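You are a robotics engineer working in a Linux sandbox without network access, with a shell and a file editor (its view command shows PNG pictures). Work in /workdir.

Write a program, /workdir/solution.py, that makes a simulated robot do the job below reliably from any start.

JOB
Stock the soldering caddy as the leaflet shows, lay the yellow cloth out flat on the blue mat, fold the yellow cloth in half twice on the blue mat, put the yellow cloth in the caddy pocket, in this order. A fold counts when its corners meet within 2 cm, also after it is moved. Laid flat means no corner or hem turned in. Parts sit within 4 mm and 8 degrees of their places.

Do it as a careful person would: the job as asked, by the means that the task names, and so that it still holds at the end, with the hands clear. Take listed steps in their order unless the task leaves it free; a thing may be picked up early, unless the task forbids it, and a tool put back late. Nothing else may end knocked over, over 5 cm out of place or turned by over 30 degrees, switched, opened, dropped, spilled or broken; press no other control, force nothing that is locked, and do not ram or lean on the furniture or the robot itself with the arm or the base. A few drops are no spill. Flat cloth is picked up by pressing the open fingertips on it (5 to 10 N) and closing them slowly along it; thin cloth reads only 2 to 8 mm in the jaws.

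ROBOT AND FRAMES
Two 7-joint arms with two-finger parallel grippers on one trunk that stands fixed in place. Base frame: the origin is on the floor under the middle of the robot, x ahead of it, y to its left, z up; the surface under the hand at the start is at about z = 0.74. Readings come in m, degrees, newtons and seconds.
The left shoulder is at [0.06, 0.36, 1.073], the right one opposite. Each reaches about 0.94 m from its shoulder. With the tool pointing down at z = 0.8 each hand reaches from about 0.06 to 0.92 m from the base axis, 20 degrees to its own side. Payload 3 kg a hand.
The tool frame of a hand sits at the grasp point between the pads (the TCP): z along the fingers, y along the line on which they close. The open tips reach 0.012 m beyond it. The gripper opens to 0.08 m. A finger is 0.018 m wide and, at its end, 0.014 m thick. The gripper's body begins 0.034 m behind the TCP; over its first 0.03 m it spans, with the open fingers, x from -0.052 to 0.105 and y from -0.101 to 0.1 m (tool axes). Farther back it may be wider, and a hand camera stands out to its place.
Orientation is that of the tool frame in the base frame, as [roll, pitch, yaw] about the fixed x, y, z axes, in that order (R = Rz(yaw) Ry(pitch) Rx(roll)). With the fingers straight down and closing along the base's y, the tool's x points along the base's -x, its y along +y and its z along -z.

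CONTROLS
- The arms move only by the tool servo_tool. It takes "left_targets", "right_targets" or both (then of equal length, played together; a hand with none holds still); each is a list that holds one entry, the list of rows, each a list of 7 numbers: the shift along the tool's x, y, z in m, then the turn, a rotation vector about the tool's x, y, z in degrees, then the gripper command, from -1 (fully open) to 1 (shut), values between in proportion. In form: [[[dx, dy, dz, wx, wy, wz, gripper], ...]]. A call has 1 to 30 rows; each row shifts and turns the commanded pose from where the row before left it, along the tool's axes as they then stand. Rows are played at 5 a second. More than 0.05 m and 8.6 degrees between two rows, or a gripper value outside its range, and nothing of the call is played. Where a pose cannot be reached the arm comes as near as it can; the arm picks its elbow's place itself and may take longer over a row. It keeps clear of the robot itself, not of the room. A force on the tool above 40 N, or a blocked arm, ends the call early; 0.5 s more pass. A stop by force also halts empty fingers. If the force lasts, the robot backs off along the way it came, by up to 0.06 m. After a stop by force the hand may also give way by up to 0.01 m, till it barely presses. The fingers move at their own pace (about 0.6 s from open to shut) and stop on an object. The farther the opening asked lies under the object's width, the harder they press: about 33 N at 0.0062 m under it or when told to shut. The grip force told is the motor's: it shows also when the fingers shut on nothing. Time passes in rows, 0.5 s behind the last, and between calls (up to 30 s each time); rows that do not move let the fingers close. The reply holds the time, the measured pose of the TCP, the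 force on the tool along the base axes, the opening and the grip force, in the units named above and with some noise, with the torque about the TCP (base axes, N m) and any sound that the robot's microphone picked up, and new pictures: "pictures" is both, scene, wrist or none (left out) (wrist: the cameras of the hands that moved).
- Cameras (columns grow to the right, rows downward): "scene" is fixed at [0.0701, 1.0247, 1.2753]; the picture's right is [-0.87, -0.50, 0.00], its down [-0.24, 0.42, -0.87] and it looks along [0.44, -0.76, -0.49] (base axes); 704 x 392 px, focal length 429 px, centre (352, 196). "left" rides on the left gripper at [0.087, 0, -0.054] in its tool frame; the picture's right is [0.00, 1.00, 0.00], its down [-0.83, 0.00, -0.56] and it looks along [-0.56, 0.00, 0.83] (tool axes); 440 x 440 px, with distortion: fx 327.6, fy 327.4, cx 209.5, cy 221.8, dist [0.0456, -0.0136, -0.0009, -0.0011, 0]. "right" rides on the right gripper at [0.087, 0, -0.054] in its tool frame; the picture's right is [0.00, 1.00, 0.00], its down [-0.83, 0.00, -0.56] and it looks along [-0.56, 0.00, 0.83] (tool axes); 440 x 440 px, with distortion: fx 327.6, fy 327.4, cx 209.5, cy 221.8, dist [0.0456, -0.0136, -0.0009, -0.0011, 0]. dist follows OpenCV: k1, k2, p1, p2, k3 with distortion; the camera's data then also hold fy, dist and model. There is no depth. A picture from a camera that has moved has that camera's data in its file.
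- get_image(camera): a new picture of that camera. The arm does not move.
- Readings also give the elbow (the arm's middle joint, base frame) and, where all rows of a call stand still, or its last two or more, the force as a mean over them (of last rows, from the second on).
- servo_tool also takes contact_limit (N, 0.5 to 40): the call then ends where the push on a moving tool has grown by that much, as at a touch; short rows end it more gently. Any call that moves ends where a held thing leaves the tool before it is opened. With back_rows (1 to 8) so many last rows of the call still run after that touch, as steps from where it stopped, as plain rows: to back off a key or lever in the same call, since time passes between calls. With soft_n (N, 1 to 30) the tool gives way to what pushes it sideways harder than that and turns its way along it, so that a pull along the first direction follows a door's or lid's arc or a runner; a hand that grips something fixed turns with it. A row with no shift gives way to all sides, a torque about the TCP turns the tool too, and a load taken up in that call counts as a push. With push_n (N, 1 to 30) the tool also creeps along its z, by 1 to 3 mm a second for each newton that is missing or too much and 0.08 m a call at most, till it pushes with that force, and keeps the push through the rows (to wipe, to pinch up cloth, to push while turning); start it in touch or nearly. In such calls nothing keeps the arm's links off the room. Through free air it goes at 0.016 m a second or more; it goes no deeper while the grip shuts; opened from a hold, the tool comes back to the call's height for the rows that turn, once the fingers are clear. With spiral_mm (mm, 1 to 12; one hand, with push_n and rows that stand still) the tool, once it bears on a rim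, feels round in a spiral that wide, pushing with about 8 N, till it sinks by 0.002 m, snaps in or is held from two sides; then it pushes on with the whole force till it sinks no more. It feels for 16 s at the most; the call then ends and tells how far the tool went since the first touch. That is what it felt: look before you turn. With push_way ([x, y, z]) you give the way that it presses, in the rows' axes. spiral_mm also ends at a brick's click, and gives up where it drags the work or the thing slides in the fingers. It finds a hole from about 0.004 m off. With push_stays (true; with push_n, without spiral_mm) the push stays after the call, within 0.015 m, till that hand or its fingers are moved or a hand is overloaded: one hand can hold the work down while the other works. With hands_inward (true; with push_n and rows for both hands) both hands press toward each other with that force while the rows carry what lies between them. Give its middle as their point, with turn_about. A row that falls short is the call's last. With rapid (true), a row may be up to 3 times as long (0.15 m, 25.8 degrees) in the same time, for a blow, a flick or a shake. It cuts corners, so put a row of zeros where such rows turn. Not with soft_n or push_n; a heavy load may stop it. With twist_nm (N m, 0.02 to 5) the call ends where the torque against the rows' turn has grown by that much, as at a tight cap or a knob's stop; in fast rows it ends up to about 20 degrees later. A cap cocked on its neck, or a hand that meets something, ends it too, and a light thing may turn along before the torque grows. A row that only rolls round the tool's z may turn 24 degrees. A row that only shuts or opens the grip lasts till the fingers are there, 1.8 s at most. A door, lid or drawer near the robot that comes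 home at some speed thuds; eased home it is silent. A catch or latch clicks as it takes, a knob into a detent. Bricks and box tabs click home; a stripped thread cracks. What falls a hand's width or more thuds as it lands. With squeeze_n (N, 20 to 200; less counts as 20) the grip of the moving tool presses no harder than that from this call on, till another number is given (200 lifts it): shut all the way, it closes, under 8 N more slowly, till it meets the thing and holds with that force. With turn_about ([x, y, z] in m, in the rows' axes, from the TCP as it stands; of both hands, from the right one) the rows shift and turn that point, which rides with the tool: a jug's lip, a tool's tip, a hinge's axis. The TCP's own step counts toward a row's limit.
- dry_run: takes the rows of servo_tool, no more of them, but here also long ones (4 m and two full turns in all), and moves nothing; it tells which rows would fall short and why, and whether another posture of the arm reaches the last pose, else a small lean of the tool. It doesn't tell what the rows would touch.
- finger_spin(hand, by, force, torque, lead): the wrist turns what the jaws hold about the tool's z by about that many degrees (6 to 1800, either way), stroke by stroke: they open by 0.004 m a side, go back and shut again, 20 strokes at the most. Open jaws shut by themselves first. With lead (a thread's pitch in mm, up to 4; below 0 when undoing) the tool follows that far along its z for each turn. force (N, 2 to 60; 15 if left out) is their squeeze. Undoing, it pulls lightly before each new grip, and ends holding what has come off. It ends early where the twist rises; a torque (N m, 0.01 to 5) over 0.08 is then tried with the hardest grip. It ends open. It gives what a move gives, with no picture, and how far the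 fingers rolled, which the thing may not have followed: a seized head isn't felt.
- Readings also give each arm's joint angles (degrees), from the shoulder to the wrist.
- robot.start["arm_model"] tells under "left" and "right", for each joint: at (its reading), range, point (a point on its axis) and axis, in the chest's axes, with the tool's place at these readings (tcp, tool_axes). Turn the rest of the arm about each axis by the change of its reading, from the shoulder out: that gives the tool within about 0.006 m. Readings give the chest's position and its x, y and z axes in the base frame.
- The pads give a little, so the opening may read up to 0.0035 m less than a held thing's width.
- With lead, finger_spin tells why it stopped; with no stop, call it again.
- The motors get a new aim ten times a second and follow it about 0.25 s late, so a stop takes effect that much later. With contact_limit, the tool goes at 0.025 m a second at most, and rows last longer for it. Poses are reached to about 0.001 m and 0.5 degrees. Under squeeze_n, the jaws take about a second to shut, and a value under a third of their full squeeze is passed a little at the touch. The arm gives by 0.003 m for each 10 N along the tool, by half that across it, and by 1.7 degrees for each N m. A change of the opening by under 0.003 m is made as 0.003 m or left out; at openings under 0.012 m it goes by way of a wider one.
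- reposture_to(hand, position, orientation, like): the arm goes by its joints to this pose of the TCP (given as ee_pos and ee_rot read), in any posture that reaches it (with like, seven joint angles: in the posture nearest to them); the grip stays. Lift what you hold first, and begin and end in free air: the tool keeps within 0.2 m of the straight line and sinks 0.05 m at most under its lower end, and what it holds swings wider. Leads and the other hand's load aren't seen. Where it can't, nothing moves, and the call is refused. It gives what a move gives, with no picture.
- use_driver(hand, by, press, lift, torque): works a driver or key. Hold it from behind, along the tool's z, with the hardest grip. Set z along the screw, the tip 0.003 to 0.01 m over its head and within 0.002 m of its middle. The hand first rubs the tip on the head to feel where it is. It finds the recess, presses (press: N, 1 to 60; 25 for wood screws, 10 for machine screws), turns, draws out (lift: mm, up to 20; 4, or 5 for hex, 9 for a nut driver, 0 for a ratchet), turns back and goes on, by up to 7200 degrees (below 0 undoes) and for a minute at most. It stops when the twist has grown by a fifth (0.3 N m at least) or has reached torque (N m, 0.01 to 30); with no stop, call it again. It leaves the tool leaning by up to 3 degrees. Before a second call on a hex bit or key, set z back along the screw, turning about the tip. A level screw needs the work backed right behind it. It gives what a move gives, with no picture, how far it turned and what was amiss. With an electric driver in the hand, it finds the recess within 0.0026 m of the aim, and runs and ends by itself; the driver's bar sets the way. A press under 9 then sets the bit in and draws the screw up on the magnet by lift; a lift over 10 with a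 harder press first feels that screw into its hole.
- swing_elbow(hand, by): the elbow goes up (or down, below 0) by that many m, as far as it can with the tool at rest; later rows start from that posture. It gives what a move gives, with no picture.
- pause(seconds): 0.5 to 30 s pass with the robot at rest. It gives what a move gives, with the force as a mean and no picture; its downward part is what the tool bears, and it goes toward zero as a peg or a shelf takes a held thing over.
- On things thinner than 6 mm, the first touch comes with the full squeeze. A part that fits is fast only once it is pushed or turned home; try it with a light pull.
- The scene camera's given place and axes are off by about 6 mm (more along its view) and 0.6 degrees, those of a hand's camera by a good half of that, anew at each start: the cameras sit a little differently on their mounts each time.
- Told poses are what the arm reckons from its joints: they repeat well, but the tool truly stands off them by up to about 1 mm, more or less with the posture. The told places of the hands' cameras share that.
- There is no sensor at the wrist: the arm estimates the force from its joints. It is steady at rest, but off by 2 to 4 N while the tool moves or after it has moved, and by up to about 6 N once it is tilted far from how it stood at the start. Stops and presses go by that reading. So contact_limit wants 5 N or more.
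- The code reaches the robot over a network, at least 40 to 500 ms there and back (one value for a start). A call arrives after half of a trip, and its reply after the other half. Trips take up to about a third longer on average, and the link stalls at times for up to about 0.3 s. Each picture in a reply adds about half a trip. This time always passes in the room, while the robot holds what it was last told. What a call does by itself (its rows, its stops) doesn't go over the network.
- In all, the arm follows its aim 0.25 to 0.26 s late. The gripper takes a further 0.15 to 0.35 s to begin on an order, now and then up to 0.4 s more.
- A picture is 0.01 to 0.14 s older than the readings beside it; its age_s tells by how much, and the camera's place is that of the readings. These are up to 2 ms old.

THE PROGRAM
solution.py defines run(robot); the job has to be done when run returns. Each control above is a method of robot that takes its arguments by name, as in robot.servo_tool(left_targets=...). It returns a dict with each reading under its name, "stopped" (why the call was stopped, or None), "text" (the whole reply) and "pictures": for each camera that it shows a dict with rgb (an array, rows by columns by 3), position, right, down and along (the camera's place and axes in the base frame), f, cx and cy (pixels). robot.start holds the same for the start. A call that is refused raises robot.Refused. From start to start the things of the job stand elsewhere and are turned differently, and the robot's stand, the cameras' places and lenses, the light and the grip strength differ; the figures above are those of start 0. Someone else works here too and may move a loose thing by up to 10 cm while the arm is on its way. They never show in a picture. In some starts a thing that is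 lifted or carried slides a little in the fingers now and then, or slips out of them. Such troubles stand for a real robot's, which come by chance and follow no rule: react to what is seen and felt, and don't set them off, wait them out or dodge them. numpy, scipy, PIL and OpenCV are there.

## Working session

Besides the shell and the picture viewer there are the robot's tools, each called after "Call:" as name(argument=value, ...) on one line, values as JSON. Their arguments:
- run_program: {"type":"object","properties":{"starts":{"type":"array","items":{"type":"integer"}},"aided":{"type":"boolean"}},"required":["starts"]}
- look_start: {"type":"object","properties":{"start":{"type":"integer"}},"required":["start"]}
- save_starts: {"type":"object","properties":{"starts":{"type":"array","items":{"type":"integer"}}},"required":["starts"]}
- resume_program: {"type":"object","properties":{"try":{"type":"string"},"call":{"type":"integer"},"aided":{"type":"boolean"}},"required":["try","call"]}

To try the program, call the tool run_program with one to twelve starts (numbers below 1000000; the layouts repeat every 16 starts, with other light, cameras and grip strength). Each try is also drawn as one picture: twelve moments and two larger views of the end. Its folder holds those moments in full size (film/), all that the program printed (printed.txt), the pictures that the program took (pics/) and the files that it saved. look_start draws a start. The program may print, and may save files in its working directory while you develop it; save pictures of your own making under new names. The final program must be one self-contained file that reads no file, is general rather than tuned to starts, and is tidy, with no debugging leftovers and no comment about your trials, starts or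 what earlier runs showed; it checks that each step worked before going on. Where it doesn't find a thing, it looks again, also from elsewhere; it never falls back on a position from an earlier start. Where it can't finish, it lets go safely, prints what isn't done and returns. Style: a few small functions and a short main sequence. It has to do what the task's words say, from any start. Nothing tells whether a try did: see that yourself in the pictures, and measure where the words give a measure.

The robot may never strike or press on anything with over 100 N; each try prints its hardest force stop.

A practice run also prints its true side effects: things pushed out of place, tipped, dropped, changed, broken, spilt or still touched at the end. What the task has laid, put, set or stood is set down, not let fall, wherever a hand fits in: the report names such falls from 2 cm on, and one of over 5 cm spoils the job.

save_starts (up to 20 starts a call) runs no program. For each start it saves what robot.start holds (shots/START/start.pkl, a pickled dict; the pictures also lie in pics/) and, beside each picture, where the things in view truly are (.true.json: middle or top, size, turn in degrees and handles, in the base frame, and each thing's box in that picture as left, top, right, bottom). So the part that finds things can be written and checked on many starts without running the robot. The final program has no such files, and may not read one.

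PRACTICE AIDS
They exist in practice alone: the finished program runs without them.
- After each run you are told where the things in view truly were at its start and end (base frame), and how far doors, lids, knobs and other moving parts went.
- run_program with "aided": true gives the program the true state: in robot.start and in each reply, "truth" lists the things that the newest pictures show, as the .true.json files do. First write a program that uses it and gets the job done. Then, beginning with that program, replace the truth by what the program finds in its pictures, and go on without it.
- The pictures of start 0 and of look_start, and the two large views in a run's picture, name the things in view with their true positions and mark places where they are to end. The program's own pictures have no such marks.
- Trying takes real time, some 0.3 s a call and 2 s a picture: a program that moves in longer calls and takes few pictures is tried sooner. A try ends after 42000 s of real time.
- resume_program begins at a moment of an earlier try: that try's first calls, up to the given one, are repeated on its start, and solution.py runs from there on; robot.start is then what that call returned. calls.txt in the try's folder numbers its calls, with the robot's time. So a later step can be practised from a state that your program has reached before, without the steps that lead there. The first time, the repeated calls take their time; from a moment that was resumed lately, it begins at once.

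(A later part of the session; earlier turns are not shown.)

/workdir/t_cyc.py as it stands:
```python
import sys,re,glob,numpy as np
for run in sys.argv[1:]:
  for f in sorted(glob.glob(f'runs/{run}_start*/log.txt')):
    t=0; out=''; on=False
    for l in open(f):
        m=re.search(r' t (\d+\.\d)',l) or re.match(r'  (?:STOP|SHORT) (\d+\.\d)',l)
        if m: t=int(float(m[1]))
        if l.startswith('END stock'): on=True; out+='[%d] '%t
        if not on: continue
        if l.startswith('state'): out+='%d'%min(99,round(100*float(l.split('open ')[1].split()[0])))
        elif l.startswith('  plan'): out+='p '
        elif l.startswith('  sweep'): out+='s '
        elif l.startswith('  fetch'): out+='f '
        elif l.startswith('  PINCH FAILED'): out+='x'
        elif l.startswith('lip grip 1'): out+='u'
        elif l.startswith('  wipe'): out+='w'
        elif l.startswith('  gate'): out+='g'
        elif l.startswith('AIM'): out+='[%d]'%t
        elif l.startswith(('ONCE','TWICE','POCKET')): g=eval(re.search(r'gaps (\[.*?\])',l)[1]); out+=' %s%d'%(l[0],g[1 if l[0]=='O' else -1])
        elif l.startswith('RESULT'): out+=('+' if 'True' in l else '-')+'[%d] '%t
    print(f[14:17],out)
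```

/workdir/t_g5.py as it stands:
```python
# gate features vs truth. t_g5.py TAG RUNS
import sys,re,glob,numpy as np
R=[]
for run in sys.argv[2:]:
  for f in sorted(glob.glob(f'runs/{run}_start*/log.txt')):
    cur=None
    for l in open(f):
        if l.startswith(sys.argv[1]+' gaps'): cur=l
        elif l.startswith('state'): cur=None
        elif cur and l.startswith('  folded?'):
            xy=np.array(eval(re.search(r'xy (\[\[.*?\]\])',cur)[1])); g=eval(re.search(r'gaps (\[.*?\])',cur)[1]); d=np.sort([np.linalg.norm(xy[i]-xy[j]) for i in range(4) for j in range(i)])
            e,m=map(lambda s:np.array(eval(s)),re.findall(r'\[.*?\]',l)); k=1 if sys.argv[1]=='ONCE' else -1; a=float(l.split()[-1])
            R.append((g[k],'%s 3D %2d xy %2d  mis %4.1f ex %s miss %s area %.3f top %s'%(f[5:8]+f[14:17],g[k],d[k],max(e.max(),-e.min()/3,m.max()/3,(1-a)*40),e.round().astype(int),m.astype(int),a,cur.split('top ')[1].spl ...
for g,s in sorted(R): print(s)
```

Call:
run_program(starts=[800,801,802,803,805,806,807,809,810,811,813,814], aided=true)

```text
start 800: the program ran to its end; ended at 3274 s after 1409 calls; force stops 5, the hardest at 74 N; side effects: none; picture: runs/052_start800/film.png
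truly, at the start (base frame, m): cleaner bottle middle [0.698, 0.386, 0.796], turned -94.0 degrees; flux bottle middle [0.765, 0.28, 0.78], turned 41.0 degrees; solder paste jar middle [0.619, 0.386, 0.772], turned -90.0 degrees; solder tube middle [0.535, 0.329, 0.789], turned -87.0 degrees; tip tinner pot middle [0.555, 0.386, 0.767], turned -90.0 degrees; solder mask bottle middle [0.407, 0.283, 0.752], turned 90.0 degrees; swab box middle [0.486, 0.417, 0.788], turned 84.0 degrees; braid box middle [0.491, 0.32, 0.776], turned -90.0 degrees; yellow cloth middle [0.544, -0.3, 0.756], its own corners [[0.636, -0.247, 0.742], [0.601, -0.327, 0.741], [0.504, -0.332, 0.741], [0.467, -0.223, 0.741]], 32% lying open; blue mat top [0.795, 0.095, 0.74], turned 90.0 degrees; caddy pocket top [0.585, 0.041, 0.754], turned -90.0 degrees; soldering caddy middle [0.585, 0.104, 0.761], turned -90.0 degrees; caddy board middle [0.585, 0.17, 0.75], turned -90.0 degrees; caddy leaflet middle [0.909, -0.014, 0.873], turned -92.0 degrees
truly, at the end (base frame, m): cleaner bottle middle [0.663, 0.236, 0.8], turned -94.0 degrees; flux bottle middle [0.611, 0.174, 0.794], turned 71.0 degrees; solder paste jar middle [0.511, 0.173, 0.776], turned -60.0 degrees; solder tube middle [0.612, 0.236, 0.793], turned -87.0 degrees; tip tinner pot middle [0.512, 0.236, 0.771], turned -91.0 degrees; solder mask bottle middle [0.562, 0.236, 0.79], turned 123.0 degrees; swab box middle [0.664, 0.174, 0.792], turned 90.0 degrees; braid box middle [0.563, 0.174, 0.78], turned -90.0 degrees; yellow cloth middle [0.584, -0.284, 0.743], its own corners [[0.443, -0.133, 0.752], [0.727, -0.159, 0.741], [0.696, -0.418, 0.741], [0.453, -0.402, 0.741]], 95% lying open; blue mat top [0.795, 0.095, 0.74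], turned 90.0 degrees; caddy pocket top [0.585, 0.041, 0.754], turned -90.0 degrees; logger box middle [0.525, -0.61, 0.76], turned -87.0 degrees; servo box middle [0.685, -0.61, 0.757], turned -87.0 degrees; brown carton left bottom flap middle [0.485, -0.77, 0.748], turned to 0.0 degrees (shut 90.0, open 0.0); brown carton left wall middle [0.565, -0.77, 0.748], turned to 2.0 degrees (shut 90.0, open 0.0); soldering caddy middle [0.585, 0.104, 0.761], turned -90.0 degrees
truly, parts that move: brown carton left bottom flap turns from 90 (shut) to 0 (open) degrees: 0 at the start, 0 to 0 on the way, 0 at the end; brown carton front bottom flap turns from 90 (shut) to 0 (open) degrees: 0 at the start, 0 to 0 on the way, 0 at the end; brown carton left wall turns from 90 (shut) to 0 (open) degrees: 2 at the start, 2 to 2 on the way, 2 at the end; brown carton left top flap turns from 90 (shut) to 0 (open) degrees: 0 at the start, 0 to 0 on the way, 0 at the end; brown carton front top flap turns from 90 (shut) to 0 (open) degrees: 0 at the start, 0 to 0 on the way, 0 at the end
stock done 280.9
UNFINISHED time

start 801: the program ran to its end; ended at 3083 s after 1261 calls; force stops 3, the hardest at 66 N; side effects: none; picture: runs/052_start801/film.png
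truly, at the start (base frame, m): cleaner bottle middle [0.62, 0.485, 0.796], turned 93.0 degrees; flux bottle middle [0.615, 0.404, 0.79], turned -68.0 degrees; solder paste jar middle [0.519, 0.408, 0.772], turned -146.0 degrees; solder tube middle [0.556, 0.461, 0.789], turned -54.0 degrees; tip tinner pot middle [0.533, 0.529, 0.765], turned -121.0 degrees; solder mask bottle middle [0.408, 0.534, 0.776], turned 127.0 degrees; swab box middle [0.638, 0.538, 0.778], turned 165.0 degrees; braid box middle [0.36, 0.431, 0.749], turned -52.0 degrees; yellow cloth middle [0.592, -0.141, 0.757], its own corners [[0.702, -0.122, 0.744], [0.647, -0.193, 0.741], [0.547, -0.156, 0.741], [0.551, -0.037, 0.741]], 28% lying open; blue mat top [0.745, 0.195, 0.74], turned 90.0 degrees; caddy pocket top [0.535, 0.141, 0.754], turned -90.0 degrees; soldering caddy middle [0.535, 0.204, 0.761], turned -90.0 degrees; caddy board middle [0.535, 0.27, 0.75], turned -90.0 degrees
truly, at the end (base frame, m): cleaner bottle middle [0.613, 0.336, 0.8], turned 48.0 degrees; flux bottle middle [0.561, 0.274, 0.794], turned -132.0 degrees; solder paste jar middle [0.461, 0.273, 0.776], turned 155.0 degrees; solder tube middle [0.559, 0.336, 0.793], turned -54.0 degrees; tip tinner pot middle [0.46, 0.334, 0.771], turned -118.0 degrees; solder mask bottle middle [0.512, 0.336, 0.79], turned 127.0 degrees; swab box middle [0.613, 0.274, 0.792], turned 90.0 degrees; braid box middle [0.513, 0.274, 0.78], turned -90.0 degrees; yellow cloth middle [0.539, 0.137, 0.758], its own corners [[0.6, 0.209, 0.755], [0.597, 0.196, 0.775], [0.615, 0.209, 0.765], [0.613, 0.203, 0.761]], 26% lying open; blue mat top [0.745, 0.195, 0.74], turned 90.0 degrees; caddy pocket top [0.535, 0.14, 0.754], turned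 -90.0 degrees; soldering caddy middle [0.535, 0.203, 0.761], turned -90.0 degrees; caddy board middle [0.535, 0.27, 0.75], turned -90.0 degrees; caddy leaflet middle [0.872, 0.161, 0.873], turned -104.0 degrees
truly, parts that move: brown carton left wall turns from 90 (shut) to 0 (open) degrees: 2 at the start, 2 to 2 on the way, 2 at the end; brown carton left top flap turns from 90 (shut) to 0 (open) degrees: 0 at the start, 0 to 0 on the way, 0 at the end; brown carton back wall turns from 90 (shut) to 0 (open) degrees: 178 at the start, 178 to 178 on the way, 178 at the end; brown carton front top flap turns from 90 (shut) to 0 (open) degrees: 0 at the start, 0 to 0 on the way, 0 at the end; brown carton left bottom flap turns from 90 (shut) to 0 (open) degrees: 0 at the start, 0 to 0 on the way, 0 at the end
stock done 1162.2
stow_cloth done 3082.6

start 802: the program ran to its end; ended at 3260 s after 1325 calls; force stops 1, the hardest at 52 N; side effects: none; picture: runs/052_start802/film.png
truly, at the start (base frame, m): cleaner bottle middle [0.662, 0.561, 0.796], turned 57.0 degrees; flux bottle middle [0.697, 0.436, 0.78], turned -138.0 degrees; solder paste jar middle [0.571, 0.524, 0.772], turned -102.0 degrees; solder tube middle [0.462, 0.589, 0.779], turned 14.0 degrees; tip tinner pot middle [0.505, 0.536, 0.767], turned -90.0 degrees; solder mask bottle middle [0.591, 0.586, 0.776], turned 178.0 degrees; swab box middle [0.417, 0.637, 0.752], turned 169.0 degrees; braid box middle [0.359, 0.456, 0.749], turned 122.0 degrees; yellow cloth middle [0.565, -0.078, 0.758], its own corners [[0.669, -0.064, 0.745], [0.614, -0.122, 0.741], [0.529, -0.1, 0.741], [0.509, 0.001, 0.741]], 29% lying open; blue mat top [0.745, 0.245, 0.74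], turned 90.0 degrees; caddy pocket top [0.535, 0.191, 0.754], turned -90.0 degrees
truly, at the end (base frame, m): cleaner bottle middle [0.612, 0.387, 0.8], turned 57.0 degrees; flux bottle middle [0.561, 0.325, 0.794], turned -124.0 degrees; solder paste jar middle [0.462, 0.324, 0.776], turned -72.0 degrees; solder tube middle [0.561, 0.388, 0.793], turned 13.0 degrees; tip tinner pot middle [0.461, 0.387, 0.771], turned -90.0 degrees; solder mask bottle middle [0.513, 0.387, 0.79], turned -107.0 degrees; swab box middle [0.613, 0.324, 0.792], turned 90.0 degrees; braid box middle [0.512, 0.325, 0.78], turned 91.0 degrees; yellow cloth middle [0.598, -0.129, 0.742], its own corners [[0.463, -0.261, 0.741], [0.456, -0.014, 0.749], [0.731, 0.019, 0.756], [0.738, -0.256, 0.754]], 96% lying open; blue mat top [0.745, 0.245, 0.74], turned 90.0 degrees; caddy pocket top [0.535, 0.191, 0.754], turned -90.0 degrees; logger box middle [0.475, -0.46, 0.76], turned -87.0 degrees; servo box middle [0.635, -0.46, 0.757], turned -87.0 degrees; soldering caddy middle [0.535, 0.254, 0.761], turned -90.0 degrees; brown carton left bottom flap middle [0.435, -0.62, 0.748], turned to 0.0 degrees (shut 90.0, open 0.0); caddy board middle [0.535, 0.32, 0.75], turned -90.0 degrees
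truly, parts that move: brown carton left bottom flap turns from 90 (shut) to 0 (open) degrees: 0 at the start, 0 to 0 on the way, 0 at the end; brown carton front bottom flap turns from 90 (shut) to 0 (open) degrees: 0 at the start, 0 to 0 on the way, 0 at the end; brown carton left wall turns from 90 (shut) to 0 (open) degrees: 2 at the start, 2 to 2 on the way, 2 at the end; brown carton back bottom flap turns from 90 (shut) to 0 (open) degrees: 0 at the start, 0 to 0 on the way, 0 at the end; brown carton back wall turns from 90 (shut) to 0 (open) degrees: 178 at the start, 178 to 178 on the way, 178 at the end; brown carton left top flap turns from 90 (shut) to 0 (open) degrees: 0 at the start, 0 to 0 on the way, 0 at the end; brown carton front top flap turns from 90 (shut) to 0 (open) degrees: 0 at the start, 0 to 0 on the way, 0 at the end
stock done 408.0
UNFINISHED time

start 803: the program ran to its end; ended at 2359 s after 1001 calls; force stops 1, the hardest at 49 N; side effects: none; picture: runs/052_start803/film.png
truly, at the start (base frame, m): cleaner bottle middle [0.581, 0.386, 0.796], turned -90.0 degrees; flux bottle middle [0.676, 0.287, 0.754], turned 89.0 degrees; solder paste jar middle [0.514, 0.46, 0.757], turned 4.0 degrees; solder tube middle [0.579, 0.439, 0.779], turned 136.0 degrees; tip tinner pot middle [0.454, 0.431, 0.764], turned -66.0 degrees; solder mask bottle middle [0.436, 0.347, 0.786], turned -58.0 degrees; swab box middle [0.502, 0.327, 0.788], turned 70.0 degrees; braid box middle [0.372, 0.38, 0.776], turned -116.0 degrees; yellow cloth middle [0.447, -0.254, 0.762], its own corners [[0.544, -0.235, 0.741], [0.485, -0.3, 0.741], [0.408, -0.291, 0.741], [0.458, -0.149, 0.76]], 22% lying open; blue mat top [0.695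, 0.095, 0.74], turned 90.0 degrees; caddy leaflet middle [0.793, -0.002, 0.873], turned -83.0 degrees; soldering caddy middle [0.485, 0.104, 0.761], turned -90.0 degrees; caddy board middle [0.485, 0.17, 0.75], turned -90.0 degrees
truly, at the end (base frame, m): cleaner bottle middle [0.563, 0.236, 0.8], turned -90.0 degrees; flux bottle middle [0.511, 0.173, 0.794], turned 17.0 degrees; solder paste jar middle [0.411, 0.174, 0.776], turned -163.0 degrees; solder tube middle [0.511, 0.237, 0.793], turned 151.0 degrees; tip tinner pot middle [0.412, 0.236, 0.771], turned -66.0 degrees; solder mask bottle middle [0.462, 0.236, 0.79], turned -59.0 degrees; swab box middle [0.563, 0.174, 0.792], turned 90.0 degrees; braid box middle [0.463, 0.174, 0.78], turned -90.0 degrees; yellow cloth middle [0.484, 0.034, 0.758], its own corners [[0.562, 0.095, 0.771], [0.561, 0.095, 0.762], [0.554, 0.097, 0.759], [0.548, 0.089, 0.764]], 26% lying open; blue mat top [0.695, 0.095, 0.74], turned 90.0 degrees; caddy pocket top [0.485, 0.041, 0.754], turned -90.0 degrees; soldering caddy middle [0.485, 0.104, 0.761], turned -90.0 degrees; caddy board middle [0.485, 0.17, 0.75], turned -90.0 degrees; caddy leaflet middle [0.793, -0.002, 0.873], turned -83.0 degrees
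truly, parts that move: brown carton left bottom flap turns from 90 (shut) to 0 (open) degrees: 0 at the start, 0 to 0 on the way, 0 at the end; brown carton left wall turns from 90 (shut) to 0 (open) degrees: 2 at the start, 2 to 2 on the way, 2 at the end; brown carton front bottom flap turns from 90 (shut) to 0 (open) degrees: 0 at the start, 0 to 0 on the way, 0 at the end; brown carton left top flap turns from 90 (shut) to 0 (open) degrees: 0 at the start, 0 to 0 on the way, 0 at the end; brown carton front top flap turns from 90 (shut) to 0 (open) degrees: 0 at the start, 0 to 0 on the way, 0 at the end
stock done 412.1
stow_cloth done 2359.1

start 805: the program ran to its end; ended at 2595 s after 1095 calls; force stops 0; side effects: none; picture: runs/052_start805/film.png
truly, at the start (base frame, m): cleaner bottle middle [0.585, 0.415, 0.796], turned -73.0 degrees; flux bottle middle [0.634, 0.287, 0.78], turned 59.0 degrees; solder paste jar middle [0.483, 0.384, 0.772], turned -107.0 degrees; solder tube middle [0.386, 0.319, 0.789], turned -96.0 degrees; tip tinner pot middle [0.334, 0.278, 0.763], turned -179.0 degrees; solder mask bottle middle [0.54, 0.324, 0.786], turned -116.0 degrees; swab box middle [0.38, 0.496, 0.761], turned 19.0 degrees; braid box middle [0.356, 0.384, 0.776], turned -178.0 degrees; yellow cloth middle [0.423, -0.243, 0.759], its own corners [[0.526, -0.217, 0.741], [0.47, -0.289, 0.741], [0.378, -0.267, 0.741], [0.434, -0.158, 0.785]], 27% lying open; blue mat top [0.695, 0.095, 0.74], turned 90.0 degrees; caddy pocket top [0.485, 0.041, 0.754], turned -90.0 degrees; soldering caddy middle [0.485, 0.104, 0.761], turned -90.0 degrees; caddy leaflet middle [0.821, 0.151, 0.873], turned -99.0 degrees; caddy board middle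 [0.485, 0.17, 0.75], turned -90.0 degrees
truly, at the end (base frame, m): cleaner bottle middle [0.563, 0.236, 0.8], turned -74.0 degrees; flux bottle middle [0.511, 0.173, 0.794], turned 60.0 degrees; solder paste jar middle [0.41, 0.174, 0.776], turned -77.0 degrees; solder tube middle [0.51, 0.235, 0.793], turned -96.0 degrees; tip tinner pot middle [0.41, 0.236, 0.771], turned 180.0 degrees; solder mask bottle middle [0.462, 0.236, 0.79], turned -73.0 degrees; swab box middle [0.563, 0.173, 0.792], turned -90.0 degrees; braid box middle [0.462, 0.173, 0.78], turned -90.0 degrees; yellow cloth middle [0.487, 0.037, 0.758], its own corners [[0.561, 0.108, 0.76], [0.558, 0.111, 0.755], [0.548, 0.103, 0.757], [0.558, 0.101, 0.763]], 25% lying open; blue mat top [0.695, 0.095, 0.74], turned 90.0 degrees; caddy pocket top [0.485, 0.041, 0.754], turned -90.0 degrees; soldering caddy middle [0.485, 0.104, 0.761], turned -90.0 degrees; caddy board middle [0.485, 0.17, 0.75], turned -90.0 degrees; caddy leaflet middle [0.821, 0.151, 0.873], turned -99.0 degrees
truly, parts that move: brown carton left wall turns from 90 (shut) to 0 (open) degrees: 2 at the start, 2 to 2 on the way, 2 at the end; brown carton left top flap turns from 90 (shut) to 0 (open) degrees: 0 at the start, 0 to 0 on the way, 0 at the end; brown carton left bottom flap turns from 90 (shut) to 0 (open) degrees: 0 at the start, 0 to 0 on the way, 0 at the end
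stock done 395.8
stow_cloth done 2594.7

start 806: the program ran to its end; ended at 3249 s after 1320 calls; force stops 6, the hardest at 56 N; side effects: none; picture: runs/052_start806/film.png
truly, at the start (base frame, m): cleaner bottle middle [0.717, 0.423, 0.76], turned -42.0 degrees; flux bottle middle [0.688, 0.24, 0.78], turned 131.0 degrees; solder paste jar middle [0.372, 0.405, 0.757], turned -141.0 degrees; solder tube middle [0.61, 0.346, 0.789], turned 146.0 degrees; tip tinner pot middle [0.572, 0.274, 0.767], turned 154.0 degrees; solder mask bottle middle [0.484, 0.261, 0.786], turned -13.0 degrees; swab box middle [0.529, 0.35, 0.788], turned -70.0 degrees; braid box middle [0.476, 0.35, 0.776], turned -70.0 degrees; yellow cloth middle [0.498, -0.24, 0.76], its own corners [[0.6, -0.232, 0.742], [0.534, -0.287, 0.741], [0.444, -0.23, 0.741], [0.542, -0.165, 0.749]], 24% lying open; blue mat top [0.745, 0.045, 0.74], turned 90.0 degrees; caddy pocket top [0.535, -0.009, 0.754], turned -90.0 degrees; soldering caddy middle [0.535, 0.054, 0.761], turned -90.0 degrees; caddy board middle [0.535, 0.12, 0.75], turned -90.0 degrees; caddy leaflet middle [0.87, 0.01, 0.873], turned -92.0 degrees
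truly, at the end (base frame, m): cleaner bottle middle [0.613, 0.186, 0.8], turned 16.0 degrees; flux bottle middle [0.56, 0.125, 0.794], turned 132.0 degrees; solder tube middle [0.561, 0.186, 0.793], turned 146.0 degrees; tip tinner pot middle [0.46, 0.187, 0.771], turned 110.0 degrees; solder mask bottle middle [0.512, 0.187, 0.79], turned 18.0 degrees; yellow cloth middle [0.548, -0.41, 0.751], its own corners [[0.377, -0.353, 0.748], [0.504, -0.477, 0.741], [0.683, -0.414, 0.741], [0.633, -0.26, 0.751]], 58% lying open; blue mat top [0.745, 0.045, 0.74], turned 90.0 degrees; caddy pocket top [0.535, -0.009, 0.754], turned -90.0 degrees; logger box middle [0.475, -0.66, 0.76], turned -87.0 degrees; servo box middle [0.635, -0.66, 0.757], turned -87.0 degrees
truly, parts that move: brown carton left wall turns from 90 (shut) to 0 (open) degrees: 2 at the start, 2 to 2 on the way, 2 at the end; brown carton left top flap turns from 90 (shut) to 0 (open) degrees: 0 at the start, 0 to 0 on the way, 0 at the end; brown carton left bottom flap turns from 90 (shut) to 0 (open) degrees: 0 at the start, 0 to 0 on the way, 0 at the end; brown carton front top flap turns from 90 (shut) to 0 (open) degrees: 0 at the start, 0 to 0 on the way, 0 at the end
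stock done 352.8
UNFINISHED time

start 807: the program ran to its end; ended at 3425 s after 1327 calls; force stops 7, the hardest at 58 N; side effects: none; picture: runs/052_start807/film.png
truly, at the start (base frame, m): cleaner bottle middle [0.609, 0.383, 0.796], turned 0.0 degrees; flux bottle middle [0.635, 0.264, 0.78], turned -74.0 degrees; solder paste jar middle [0.462, 0.419, 0.772], turned -36.0 degrees; solder tube middle [0.504, 0.303, 0.789], turned 1.0 degrees; tip tinner pot middle [0.452, 0.328, 0.767], turned -155.0 degrees; solder mask bottle middle [0.297, 0.262, 0.752], turned 92.0 degrees; swab box middle [0.401, 0.405, 0.788], turned 99.0 degrees; braid box middle [0.37, 0.355, 0.776], turned -12.0 degrees; yellow cloth middle [0.539, -0.231, 0.759], its own corners [[0.642, -0.227, 0.755], [0.581, -0.29, 0.741], [0.487, -0.235, 0.741], [0.551, -0.141, 0.741]], 25% lying open; blue mat top [0.695, 0.095, 0.74], turned 90.0 degrees; caddy pocket top [0.485, 0.041, 0.754], turned -90.0 degrees; caddy leaflet middle [0.812, 0.009, 0.873], turned -83.0 degrees; soldering caddy middle [0.485, 0.104, 0.761], turned -90.0 degrees; caddy board middle [0.485, 0.17, 0.75], turned -90.0 degrees
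truly, at the end (base frame, m): yellow cloth middle [0.543, -0.286, 0.743], its own corners [[0.656, -0.116, 0.741], [0.711, -0.404, 0.741], [0.441, -0.454, 0.751], [0.382, -0.173, 0.754]], 96% lying open; caddy pocket top [0.484, 0.041, 0.754], turned -90.0 degrees; logger box middle [0.425, -0.61, 0.76], turned -87.0 degrees; servo box middle [0.585, -0.61, 0.757], turned -87.0 degrees; brown carton left bottom flap middle [0.385, -0.77, 0.748], turned to 0.0 degrees (shut 90.0, open 0.0); brown carton left wall middle [0.465, -0.77, 0.748], turned to 2.0 degrees (shut 90.0, open 0.0); brown carton left top flap middle [0.545, -0.77, 0.748], turned to 0.0 degrees (shut 90.0, open 0.0); brown carton middle [0.465, -0.805, 0.742], turned -90.0 degrees; soldering caddy middle [0.484, 0.104, 0.761], turned -90.0 degrees; brown carton front top flap middle [0.549, -0.805, 0.742], turned to 0.0 degrees (shut 90.0, open 0.0); caddy board middle [0.485, 0.17, 0.75], turned -90.0 degrees; screen box middle [0.645, -0.78, 0.755], turned -87.0 degrees
truly, parts that move: brown carton left wall turns from 90 (shut) to 0 (open) degrees: 2 at the start, 2 to 2 on the way, 2 at the end; brown carton left top flap turns from 90 (shut) to 0 (open) degrees: 0 at the start, 0 to 0 on the way, 0 at the end; brown carton front top flap turns from 90 (shut) to 0 (open) degrees: 0 at the start, 0 to 0 on the way, 0 at the end; brown carton left bottom flap turns from 90 (shut) to 0 (open) degrees: 0 at the start, 0 to 0 on the way, 0 at the end
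stock done 481.2
UNFINISHED time

start 809: the program ran to its end; ended at 3302 s after 1414 calls; force stops 2, the hardest at 51 N; side effects: none; picture: runs/052_start809/film.png
truly, at the start (base frame, m): cleaner bottle middle [0.607, 0.485, 0.76], turned -1.0 degrees; flux bottle middle [0.635, 0.283, 0.78], turned -162.0 degrees; solder paste jar middle [0.546, 0.367, 0.772], turned -179.0 degrees; solder tube middle [0.528, 0.412, 0.789], turned -64.0 degrees; tip tinner pot middle [0.453, 0.418, 0.767], turned 157.0 degrees; solder mask bottle middle [0.315, 0.461, 0.752], turned -105.0 degrees; swab box middle [0.391, 0.386, 0.788], turned -90.0 degrees; braid box middle [0.311, 0.388, 0.749], turned 65.0 degrees; yellow cloth middle [0.54, -0.257, 0.757], its own corners [[0.653, -0.233, 0.741], [0.583, -0.3, 0.741], [0.447, -0.271, 0.744], [0.565, -0.203, 0.764]], 26% lying open; blue mat top [0.695, 0.095, 0.74], turned 90.0 degrees; caddy pocket top [0.485, 0.041, 0.754], turned -90.0 degrees; caddy leaflet middle [0.805, 0.22, 0.873], turned -83.0 degrees; soldering caddy middle [0.485, 0.104, 0.761], turned -90.0 degrees; caddy board middle [0.485, 0.17, 0.75], turned -90.0 degrees
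truly, at the end (base frame, m): cleaner bottle middle [0.552, 0.235, 0.8], turned -58.0 degrees; flux bottle middle [0.499, 0.176, 0.794], turned -166.0 degrees; solder paste jar middle [0.399, 0.181, 0.776], turned 118.0 degrees; solder tube middle [0.501, 0.238, 0.793], turned -66.0 degrees; tip tinner pot middle [0.402, 0.242, 0.771], turned 154.0 degrees; solder mask bottle middle [0.453, 0.241, 0.79], turned -31.0 degrees; swab box middle [0.551, 0.173, 0.792], turned -93.0 degrees; braid box middle [0.45, 0.178, 0.78], turned -95.0 degrees; yellow cloth middle [0.567, -0.273, 0.742], its own corners [[0.684, -0.103, 0.741], [0.719, -0.369, 0.759], [0.45, -0.423, 0.755], [0.405, -0.166, 0.743]], 96% lying open; blue mat top [0.695, 0.095, 0.74], turned 90.0 degrees; caddy pocket top [0.466, 0.044, 0.754], turned -93.0 degrees; logger box middle [0.425, -0.61, 0.76], turned -87.0 degrees; servo box middle [0.585, -0.61, 0.757], turned -87.0 degrees; brown carton left wall middle [0.465, -0.77, 0.748], turned to 2.0 degrees (shut 90.0, open 0.0); soldering caddy middle [0.469, 0.107, 0.761], turned -93.0 degrees; brown carton left top flap middle [0.545, -0.77, 0.748], turned to 0.0 degrees (shut 90.0, open 0.0)
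truly, parts that move: brown carton left wall turns from 90 (shut) to 0 (open) degrees: 2 at the start, 2 to 2 on the way, 2 at the end; brown carton left top flap turns from 90 (shut) to 0 (open) degrees: 0 at the start, 0 to 0 on the way, 0 at the end; brown carton left bottom flap turns from 90 (shut) to 0 (open) degrees: 0 at the start, 0 to 0 on the way, 0 at the end; brown carton front top flap turns from 90 (shut) to 0 (open) degrees: 0 at the start, 0 to 0 on the way, 0 at the end
stock done 386.4
UNFINISHED time

start 810: the program ran to its end; ended at 2607 s after 1026 calls; force stops 0; side effects: none; picture: runs/052_start810/film.png
truly, at the start (base frame, m): cleaner bottle middle [0.579, 0.349, 0.796], turned -91.0 degrees; flux bottle middle [0.681, 0.302, 0.754], turned -89.0 degrees; solder paste jar middle [0.512, 0.286, 0.772], turned -163.0 degrees; solder tube middle [0.526, 0.421, 0.75], turned 0.0 degrees; tip tinner pot middle [0.332, 0.237, 0.763], turned 77.0 degrees; solder mask bottle middle [0.303, 0.314, 0.752], turned -90.0 degrees; swab box middle [0.42, 0.268, 0.788], turned -129.0 degrees; braid box middle [0.471, 0.389, 0.766], turned -160.0 degrees; yellow cloth middle [0.463, -0.244, 0.758], its own corners [[0.574, -0.269, 0.743], [0.504, -0.306, 0.741], [0.412, -0.228, 0.741], [0.5, -0.181, 0.761]], 28% lying open; blue mat top [0.695, 0.045, 0.74], turned 90.0 degrees; caddy pocket top [0.485, -0.009, 0.754], turned -90.0 degrees; soldering caddy middle [0.485, 0.054, 0.761], turned -90.0 degrees; caddy board middle [0.485, 0.12, 0.75], turned -90.0 degrees; caddy leaflet middle [0.807, 0.129, 0.873], turned -93.0 degrees
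truly, at the end (base frame, m): cleaner bottle middle [0.562, 0.186, 0.8], turned -91.0 degrees; flux bottle middle [0.511, 0.124, 0.794], turned -28.0 degrees; solder paste jar middle [0.412, 0.124, 0.776], turned 137.0 degrees; solder tube middle [0.51, 0.186, 0.793], turned 4.0 degrees; tip tinner pot middle [0.41, 0.186, 0.771], turned 78.0 degrees; solder mask bottle middle [0.462, 0.186, 0.79], turned -68.0 degrees; swab box middle [0.562, 0.123, 0.792], turned -90.0 degrees; braid box middle [0.462, 0.123, 0.78], turned -90.0 degrees; yellow cloth middle [0.484, -0.012, 0.76], its own corners [[0.555, 0.052, 0.768], [0.544, 0.048, 0.758], [0.557, 0.06, 0.758], [0.56, 0.05, 0.757]], 27% lying open; blue mat top [0.695, 0.045, 0.74], turned 90.0 degrees; caddy pocket top [0.485, -0.009, 0.754], turned -90.0 degrees; soldering caddy middle [0.485, 0.054, 0.761], turned -90.0 degrees; caddy board middle [0.485, 0.12, 0.75], turned -90.0 degrees; caddy leaflet middle [0.807, 0.129, 0.873], turned -93.0 degrees
truly, parts that move: brown carton left bottom flap turns from 90 (shut) to 0 (open) degrees: 0 at the start, 0 to 0 on the way, 0 at the end; brown carton left wall turns from 90 (shut) to 0 (open) degrees: 2 at the start, 2 to 2 on the way, 2 at the end; brown carton left top flap turns from 90 (shut) to 0 (open) degrees: 0 at the start, 0 to 0 on the way, 0 at the end; brown carton front top flap turns from 90 (shut) to 0 (open) degrees: 0 at the start, 0 to 0 on the way, 0 at the end
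stock done 599.7
stow_cloth done 2606.0

start 811: the program ran to its end; ended at 3203 s after 1353 calls; force stops 2, the hardest at 55 N; side effects: none; picture: runs/052_start811/film.png
truly, at the start (base frame, m): cleaner bottle middle [0.631, 0.436, 0.796], turned -90.0 degrees; flux bottle middle [0.69, 0.359, 0.78], turned -88.0 degrees; solder paste jar middle [0.58, 0.371, 0.772], turned -48.0 degrees; solder tube middle [0.55, 0.483, 0.779], turned 134.0 degrees; tip tinner pot middle [0.501, 0.413, 0.767], turned -70.0 degrees; solder mask bottle middle [0.352, 0.442, 0.752], turned -89.0 degrees; swab box middle [0.447, 0.486, 0.778], turned -11.0 degrees; braid box middle [0.38, 0.337, 0.772], turned 28.0 degrees; yellow cloth middle [0.539, -0.233, 0.762], its own corners [[0.631, -0.21, 0.741], [0.572, -0.283, 0.741], [0.487, -0.229, 0.743], [0.583, -0.169, 0.744]], 20% lying open; blue mat top [0.745, 0.145, 0.74], turned 90.0 degrees; caddy pocket top [0.535, 0.091, 0.754], turned -90.0 degrees; soldering caddy middle [0.535, 0.154, 0.761], turned -90.0 degrees; caddy board middle [0.535, 0.22, 0.75], turned -90.0 degrees; caddy leaflet middle [0.837, 0.224, 0.873], turned -91.0 degrees
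truly, at the end (base frame, m): cleaner bottle middle [0.613, 0.285, 0.8], turned -90.0 degrees; flux bottle middle [0.561, 0.224, 0.794], turned -88.0 degrees; solder paste jar middle [0.461, 0.223, 0.776], turned -108.0 degrees; solder tube middle [0.561, 0.285, 0.793], turned 135.0 degrees; tip tinner pot middle [0.461, 0.285, 0.771], turned -70.0 degrees; solder mask bottle middle [0.513, 0.285, 0.79], turned -58.0 degrees; swab box middle [0.612, 0.223, 0.792], turned 90.0 degrees; braid box middle [0.513, 0.224, 0.78], turned 90.0 degrees; yellow cloth middle [0.578, -0.251, 0.742], its own corners [[0.437, -0.104, 0.752], [0.722, -0.118, 0.741], [0.717, -0.4, 0.743], [0.441, -0.372, 0.743]], 96% lying open; blue mat top [0.745, 0.145, 0.74], turned 90.0 degrees; caddy pocket top [0.535, 0.091, 0.754], turned -90.0 degrees; logger box middle [0.475, -0.56, 0.76], turned -87.0 degrees; servo box middle [0.635, -0.56, 0.757], turned -87.0 degrees; brown carton left bottom flap middle [0.435, -0.72, 0.748], turned to 0.0 degrees (shut 90.0, open 0.0); brown carton left wall middle [0.515, -0.72, 0.748], turned to 2.0 degrees (shut 90.0, open 0.0); brown carton front bottom flap middle [0.431, -0.755, 0.742], turned to 0.0 degrees (shut 90.0, open 0.0)
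truly, parts that move: brown carton left bottom flap turns from 90 (shut) to 0 (open) degrees: 0 at the start, 0 to 0 on the way, 0 at the end; brown carton left wall turns from 90 (shut) to 0 (open) degrees: 2 at the start, 2 to 2 on the way, 2 at the end; brown carton front bottom flap turns from 90 (shut) to 0 (open) degrees: 0 at the start, 0 to 0 on the way, 0 at the end; brown carton left top flap turns from 90 (shut) to 0 (open) degrees: 0 at the start, 0 to 0 on the way, 0 at the end
stock done 336.4
UNFINISHED time

start 813: the program ran to its end; ended at 3218 s after 1321 calls; force stops 4, the hardest at 68 N; side effects: none; picture: runs/052_start813/film.png
truly, at the start (base frame, m): cleaner bottle middle [0.745, 0.403, 0.76], turned 88.0 degrees; flux bottle middle [0.685, 0.239, 0.78], turned 94.0 degrees; solder paste jar middle [0.537, 0.326, 0.772], turned -156.0 degrees; solder tube middle [0.42, 0.435, 0.779], turned 99.0 degrees; tip tinner pot middle [0.505, 0.386, 0.767], turned -90.0 degrees; solder mask bottle middle [0.614, 0.414, 0.786], turned 162.0 degrees; swab box middle [0.432, 0.38, 0.788], turned -47.0 degrees; braid box middle [0.441, 0.32, 0.776], turned -90.0 degrees; yellow cloth middle [0.567, -0.191, 0.759], its own corners [[0.673, -0.179, 0.741], [0.602, -0.247, 0.741], [0.518, -0.182, 0.741], [0.623, -0.124, 0.755]], 27% lying open; blue mat top [0.745, 0.095, 0.74], turned 90.0 degrees; caddy pocket top [0.535, 0.041, 0.754], turned -90.0 degrees; soldering caddy middle [0.535, 0.104, 0.761], turned -90.0 degrees; caddy board middle [0.535, 0.17, 0.75], turned -90.0 degrees; caddy leaflet middle [0.871, 0.167, 0.873], turned -91.0 degrees
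truly, at the end (base frame, m): cleaner bottle middle [0.613, 0.235, 0.8], turned 40.0 degrees; flux bottle middle [0.562, 0.174, 0.794], turned 109.0 degrees; solder paste jar middle [0.461, 0.173, 0.776], turned 144.0 degrees; solder tube middle [0.561, 0.235, 0.793], turned 99.0 degrees; tip tinner pot middle [0.462, 0.235, 0.771], turned -91.0 degrees; solder mask bottle middle [0.513, 0.235, 0.79], turned 116.0 degrees; swab box middle [0.613, 0.173, 0.792], turned -90.0 degrees; braid box middle [0.513, 0.173, 0.78], turned -90.0 degrees; yellow cloth middle [0.606, -0.337, 0.742], its own corners [[0.405, -0.302, 0.756], [0.58, -0.536, 0.754], [0.808, -0.37, 0.752], [0.63, -0.142, 0.754]], 97% lying open; blue mat top [0.745, 0.095, 0.74], turned 90.0 degrees; caddy pocket top [0.535, 0.041, 0.754], turned -90.0 degrees; logger box middle [0.475, -0.61, 0.76], turned -87.0 degrees; servo box middle [0.635, -0.61, 0.757], turned -87.0 degrees; brown carton left wall middle [0.515, -0.77, 0.748], turned to 2.0 degrees (shut 90.0, open 0.0); brown carton left bottom flap middle [0.435, -0.77, 0.748], turned to 0.0 degrees (shut 90.0, open 0.0); brown carton left top flap middle [0.595, -0.77, 0.748], turned to 0.0 degrees (shut 90.0, open 0.0)
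truly, parts that move: brown carton left bottom flap turns from 90 (shut) to 0 (open) degrees: 0 at the start, 0 to 0 on the way, 0 at the end; brown carton left wall turns from 90 (shut) to 0 (open) degrees: 2 at the start, 2 to 2 on the way, 2 at the end; brown carton front bottom flap turns from 90 (shut) to 0 (open) degrees: 0 at the start, 0 to 0 on the way, 0 at the end; brown carton left top flap turns from 90 (shut) to 0 (open) degrees: 0 at the start, 0 to 0 on the way, 0 at the end
stock done 378.7
UNFINISHED time

start 814: the program ran to its end; ended at 2675 s after 1149 calls; force stops 3, the hardest at 56 N; side effects: none; picture: runs/052_start814/film.png
truly, at the start (base frame, m): cleaner bottle middle [0.376, 0.403, 0.796], turned -142.0 degrees; flux bottle middle [0.642, 0.275, 0.78], turned 120.0 degrees; solder paste jar middle [0.519, 0.438, 0.762], turned 63.0 degrees; solder tube middle [0.448, 0.368, 0.789], turned -150.0 degrees; tip tinner pot middle [0.452, 0.418, 0.767], turned 3.0 degrees; solder mask bottle middle [0.494, 0.3, 0.786], turned -26.0 degrees; swab box middle [0.516, 0.369, 0.788], turned -131.0 degrees; braid box middle [0.384, 0.342, 0.776], turned -2.0 degrees; yellow cloth middle [0.504, -0.246, 0.759], its own corners [[0.6, -0.207, 0.745], [0.559, -0.28, 0.741], [0.42, -0.276, 0.741], [0.468, -0.162, 0.753]], 25% lying open; blue mat top [0.695, 0.095, 0.74], turned 90.0 degrees; caddy pocket top [0.485, 0.041, 0.754], turned -90.0 degrees; soldering caddy middle [0.485, 0.104, 0.761], turned -90.0 degrees; caddy board middle [0.485, 0.17, 0.75], turned -90.0 degrees; caddy leaflet middle [0.809, 0.185, 0.873], turned -88.0 degrees
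truly, at the end (base frame, m): cleaner bottle middle [0.561, 0.237, 0.8], turned -143.0 degrees; flux bottle middle [0.511, 0.174, 0.794], turned 105.0 degrees; solder paste jar middle [0.41, 0.173, 0.776], turned 93.0 degrees; solder tube middle [0.51, 0.236, 0.793], turned -149.0 degrees; tip tinner pot middle [0.41, 0.236, 0.771], turned 3.0 degrees; solder mask bottle middle [0.461, 0.236, 0.79], turned -10.0 degrees; swab box middle [0.562, 0.175, 0.792], turned -90.0 degrees; braid box middle [0.462, 0.173, 0.78], turned 90.0 degrees; yellow cloth middle [0.483, 0.035, 0.76], its own corners [[0.563, 0.1, 0.755], [0.562, 0.095, 0.757], [0.558, 0.095, 0.77], [0.546, 0.09, 0.755]], 26% lying open; blue mat top [0.695, 0.095, 0.74], turned 90.0 degrees; caddy pocket top [0.485, 0.041, 0.754], turned -90.0 degrees; soldering caddy middle [0.485, 0.104, 0.761], turned -90.0 degrees; caddy board middle [0.485, 0.17, 0.75], turned -90.0 degrees; caddy leaflet middle [0.809, 0.185, 0.873], turned -88.0 degrees
truly, parts that move: brown carton left bottom flap turns from 90 (shut) to 0 (open) degrees: 0 at the start, 0 to 0 on the way, 0 at the end; brown carton left wall turns from 90 (shut) to 0 (open) degrees: 2 at the start, 2 to 2 on the way, 2 at the end; brown carton front bottom flap turns from 90 (shut) to 0 (open) degrees: 0 at the start, 0 to 0 on the way, 0 at the end; brown carton left top flap turns from 90 (shut) to 0 (open) degrees: 0 at the start, 0 to 0 on the way, 0 at the end
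stock done 245.1
stow_cloth done 2675.1
```

```bash
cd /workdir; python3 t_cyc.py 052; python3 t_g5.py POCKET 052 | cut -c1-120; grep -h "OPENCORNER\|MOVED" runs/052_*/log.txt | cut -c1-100
```

```text
800 [280] 3232s 29s 35p 47p 42p 33s 39p 44s 30p 44p 45p 47s 40p x39p 38s 30s 38p 37p 68p 63p 71p 94wgp 94wgp 91wugp 70p 57s 29s 44p 59p 62p 96wuugp 98wugp 97wuugp 96wgp 94wugp 96wwgp 93wuugs 45p 73p 92wgp 97wgp 96wugp 92wugp 95wugp 96wgp 
801 [1162] 2828s 41p 67p 82p 99ug[1441] O7 T19 T21 T20 P15+[1659] 26f 36p 75p 95uugp 98g[1957] O6 T32-[2053] 27s 27s 34p 36p 56p 97ugp 99uuugp 99ugp 98uuug[2889] O19 T28 T27 P24+[3053] 
802 [408] 2929s 37p 73p 96ug[613] O14 T41-[700] 28s 37p 47s 38p 80p 98wgp 98wugp 98wgp 98uugp 83p 97wwgp 94wuuuug[1807] O12 T22 P20+[1932] 27f 36p 35s 41p 53p 53p 95wwugp 98wugp 99wgp 99wuug[2740] O12 T25-[2833] 26s 27s 30s 32p 61p 98wgp 96wugp 
803 [412] 2222s 39p 55p 75p 77p 96ugp 96ugp 98uuugp 99g[1101] O11 T28-[1183] 28s 23s 29s 47p 63p 94wuuuugp 97ugp 99wugp 97ugp 97gp 95ugp 98ug[2216] O12 T18 P17+[2332] 
805 [395] 2727s 29s 36p 90ugp 99uug[734] O13 T21 T24 P18-[894] 28f 33p 44p 81p 97wgp 98ug[1222] O14 T26 P17+[1344] 26f 41p 51p 94wgp 99wg[1623] O10 T35-[1709] 28s 39p 40p 78p 98wuuugp 93ugp 97wuuug[2445] O8 T19 P14+[2568] 
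806 [352] 2424s 38p 56p 62p 62p 58s 67p 61p 67p 53s 35p 43s 58p 66p 92wugp 93uugp 97wugp 22s 36p 54p 46p 45s 41p 69s 56p 65p 25s 41p x40p 44s 40p 78p 94wuugp 98g[2182] O5 T18 P21-[2290] 26f 36s 33s 39p 89p 91ugp 95ugp 98g[2753] O15 T24-[2837] 26s 31s 44p 32p 46s 26s 35p 59p 71p 
807 [481] 2525s 29s 42p 89ugp 98g[746] O7 T11 P9+[874] 26f 38p 63p 71p 92wugp 91gp 99ugp 96wgp 97ugp 98ugp 97uugs 39p 73p 70p 75p 68p 86wugp 76p 97gp 99ug[2491] O15 T31-[2580] 25s 20s 36s 52p 60p 83wugp 97uuugp 99uuugp 
809 [386] 2626s 35p 44p 39p 54s 43p 43p 42s 57p 57p 43s 38p 45p 45p 94wugp 98ugp 96wugp 98wugp 98wgp 98wuugp 99wug[1788] O16 T26-[1878] 26s 46p 62s 47p 85p 86p 97ugp 99wugp 96gp 93wugp 94ugp 95wuuugp 95wugs 49p 72p 88wuuugp 
810 [599] 2828s 51p 93wugp 94ugp 96gp 95uugp 97ugp 97ug[1325] O10 T22 P15+[1455] 26f 39p 49s 59p 65p 96ugp 99uug[1942] O15 T19 P17+[2068] 26f 36p 48p 98ugp 99ug[2446] O11 T18 P18+[2578] 
811 [336] 2020s 36p 33p 50p 51p 46p 47p 44s 45p 59p 87ugp 92wwugp 98ugp 99ug[1199] O19 T35-[1288] 27s 38p 34p 37p 29s 30s 35p 69p 97ugp 98wgp 98wgp 98wgp 97wugp 97wugp 97wgp 98wugs 41p 69p 97wugp 96wuugp 97wugp 97wgp 96wugp 94wgp 
813 [378] 2727s 32p 40p 26s 31p 64p 59p 55s 42p 65p 38s 39p x40p 46s 42p 33s 33s 33s 49p 66p 96wugp 98wugp 98wugp 90ugp 99uuug[1780] O14 T15 P14+[1907] 26f 37p 59p 49p 92wugp 99ug[2316] O14 T20 P16-[2437] 26f 36p 33s 55p 66p 52s 40p 94wuuugp 90uugp 82p 78p 
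814 [245] 2525s 30s 40p 72p 90ugp 92ugp 99ug[663] O7 T16 P19+[775] 26f 43p 48p 48p 45p 92ugp 98ug[1219] O13 T23 P24+[1329] 26f 39s 40p 64p x61p 69p 95wgp 95ugp 97wgp 97ugp 96wgp 96ugs 31s 47p 65p 37p x36s 36p 46p 83p 96ug[2535] O18 T23 P20+[2649] 
052807 3D  9 xy  8  mis  8.4 ex [8 6 8 4] miss [5 6 2 6] area 1.075 top 29
052805 3D 14 xy 13  mis  6.3 ex [6 6 6 5] miss [7 3 1 5] area 1.067 top 32
052813 3D 14 xy 12  mis  8.4 ex [8 8 8 6] miss [5 5 3 7] area 1.089 top 32
052801 3D 15 xy 11  mis  4.4 ex [3 4 4 4] miss [5 2 2 5] area 1.043 top 30
052810 3D 15 xy  9  mis  7.3 ex [7 5 7 4] miss [5 7 3 5] area 1.068 top 29
052813 3D 16 xy 14  mis 10.0 ex [ 8  6 10  6] miss [5 4 2 7] area 1.094 top 35
052803 3D 17 xy 15  mis  7.6 ex [8 4 8 4] miss [8 3 2 4] area 1.063 top 36
052805 3D 17 xy 15  mis  7.2 ex [7 4 6 4] miss [6 1 2 3] area 1.067 top 34
052810 3D 17 xy 10  mis  7.4 ex [7 6 7 5] miss [6 5 2 7] area 1.073 top 33
052805 3D 18 xy 15  mis 10.6 ex [11  4  8  4] miss [7 3 2 6] area 1.083 top 31
052810 3D 18 xy 17  mis  8.3 ex [7 8 7 4] miss [4 7 2 8] area 1.077 top 38
052814 3D 19 xy 17  mis  8.3 ex [7 8 5 3] miss [4 6 2 6] area 1.063 top 32
052802 3D 20 xy 19  mis  7.4 ex [7 7 4 5] miss [6 4 3 5] area 1.066 top 37
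052814 3D 20 xy 19  mis  7.3 ex [7 5 6 4] miss [6 6 2 9] area 1.060 top 40
052806 3D 21 xy 16  mis 10.6 ex [ 5 11  6  4] miss [ 6  6  1 13] area 1.063 top 41
052801 3D 24 xy 22  mis  7.4 ex [7 4 4 4] miss [7 1 2 3] area 1.061 top 35
052814 3D 24 xy 18  mis  5.2 ex [5 5 4 2] miss [7 4 3 7] area 1.037 top 41
OPENCORNER [11.5, 11.0, 0.0, 0.0] true [10.0, 3.0, 1.0, 10.0]
OPENCORNER [14.5, 8.0, 0.0, 0.0] true [7.0, 1.0, 1.0, 7.0]
OPENCORNER [13.5, 8.0, 0.0, 0.0] true [7.0, 1.0, 1.0, 7.0]
OPENCORNER [13.0, 10.5, 0.0, 0.0] true [1.0, 19.0, 9.0, 5.0]
OPENCORNER [11.5, 9.0, 0.0, 0.0] true [1.0, 19.0, 8.0, 5.0]
OPENCORNER [12.5, 7.0, 0.0, 0.0] true [1.0, 10.0, 1.0, 7.0]
OPENCORNER [12.0, 25.0, 0.0, 0.0] true [5.0, 26.0, 4.0, 7.0]
OPENCORNER [10.0, 14.5, 0.0, 0.0] true [15.0, 6.0, 4.0, 9.0]
OPENCORNER [13.0, 9.5, 0.0, 0.0] true [14.0, 4.0, 1.0, 1.0]
OPENCORNER [11.0, 10.5, 0.0, 0.0] true [15.0, 4.0, 1.0, 1.0]
OPENCORNER [11.5, 9.5, 0.0, 0.0] true [1.0, 15.0, 10.0, 8.0]
OPENCORNER [18.0, 8.0, 0.0, 0.0] true [7.0, 1.0, 2.0, 7.0]
OPENCORNER [15.0, 13.5, 0.0, 0.0] true [15.0, 13.0, 1.0, 2.0]
OPENCORNER [15.5, 19.5, 0.0, 0.0] true [18.0, 14.0, 1.0, 1.0]
OPENCORNER [13.0, 5.5, 0.0, 0.0] true [7.0, 6.0, 3.0, 1.0]
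OPENCORNER [19.5, 19.5, 0.0, 0.0] true [1.0, 21.0, 15.0, 12.0]
OPENCORNER [11.5, 18.0, 0.0, 0.0] true [20.0, 11.0, 1.0, 23.0]
MOVED cleaner bottle 4 t 2091.6
MOVED flux bottle 5 t 2091.6
MOVED solder paste jar 6 t 2091.6
MOVED solder tube 4 t 2091.6
MOVED tip tinner pot 5 t 2091.6
MOVED solder mask bottle 4 t 2091.6
MOVED swab box 6 t 2091.6
MOVED braid box 5 t 2091.6
MOVED soldering caddy 7 t 2091.6
MOVED caddy board 5 t 2091.6
MOVED cleaner bottle 4 t 2093.4
MOVED flux bottle 5 t 2093.4
MOVED solder paste jar 6 t 2093.4
MOVED solder tube 4 t 2093.4
MOVED tip tinner pot 5 t 2093.4
MOVED solder mask bottle 5 t 2093.4
MOVED swab box 5 t 2093.4
MOVED braid box 7 t 2093.4
MOVED soldering caddy 7 t 2093.4
MOVED caddy board 6 t 2093.4
OPENCORNER [14.0, 6.5, 0.0, 0.0] true [1.0, 5.0, 17.0, 1.0]
OPENCORNER [13.0, 12.0, 0.0, 0.0] true [8.0, 1.0, 14.0, 15.0]
OPENCORNER [16.0, 13.5, 0.0, 0.0] true [14.0, 3.0, 4.0, 1.0]
OPENCORNER [12.5, 9.5, 0.0, 0.0] true [2.0, 2.0, 11.0, 1.0]
OPENCORNER [12.0, 13.0, 0.0, 0.0] true [7.0, 15.0, 2.0, 1.0]
OPENCORNER [14.5, 10.0, 0.0, 0.0] true [3.0, 1.0, 9.0, 6.0]
OPENCORNER [13.0, 11.5, 0.0, 0.0] true [8.0, 23.0, 1.0, 5.0]
OPENCORNER [10.5, 10.0, 0.0, 0.0] true [1.0, 4.0, 17.0, 1.0]
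```

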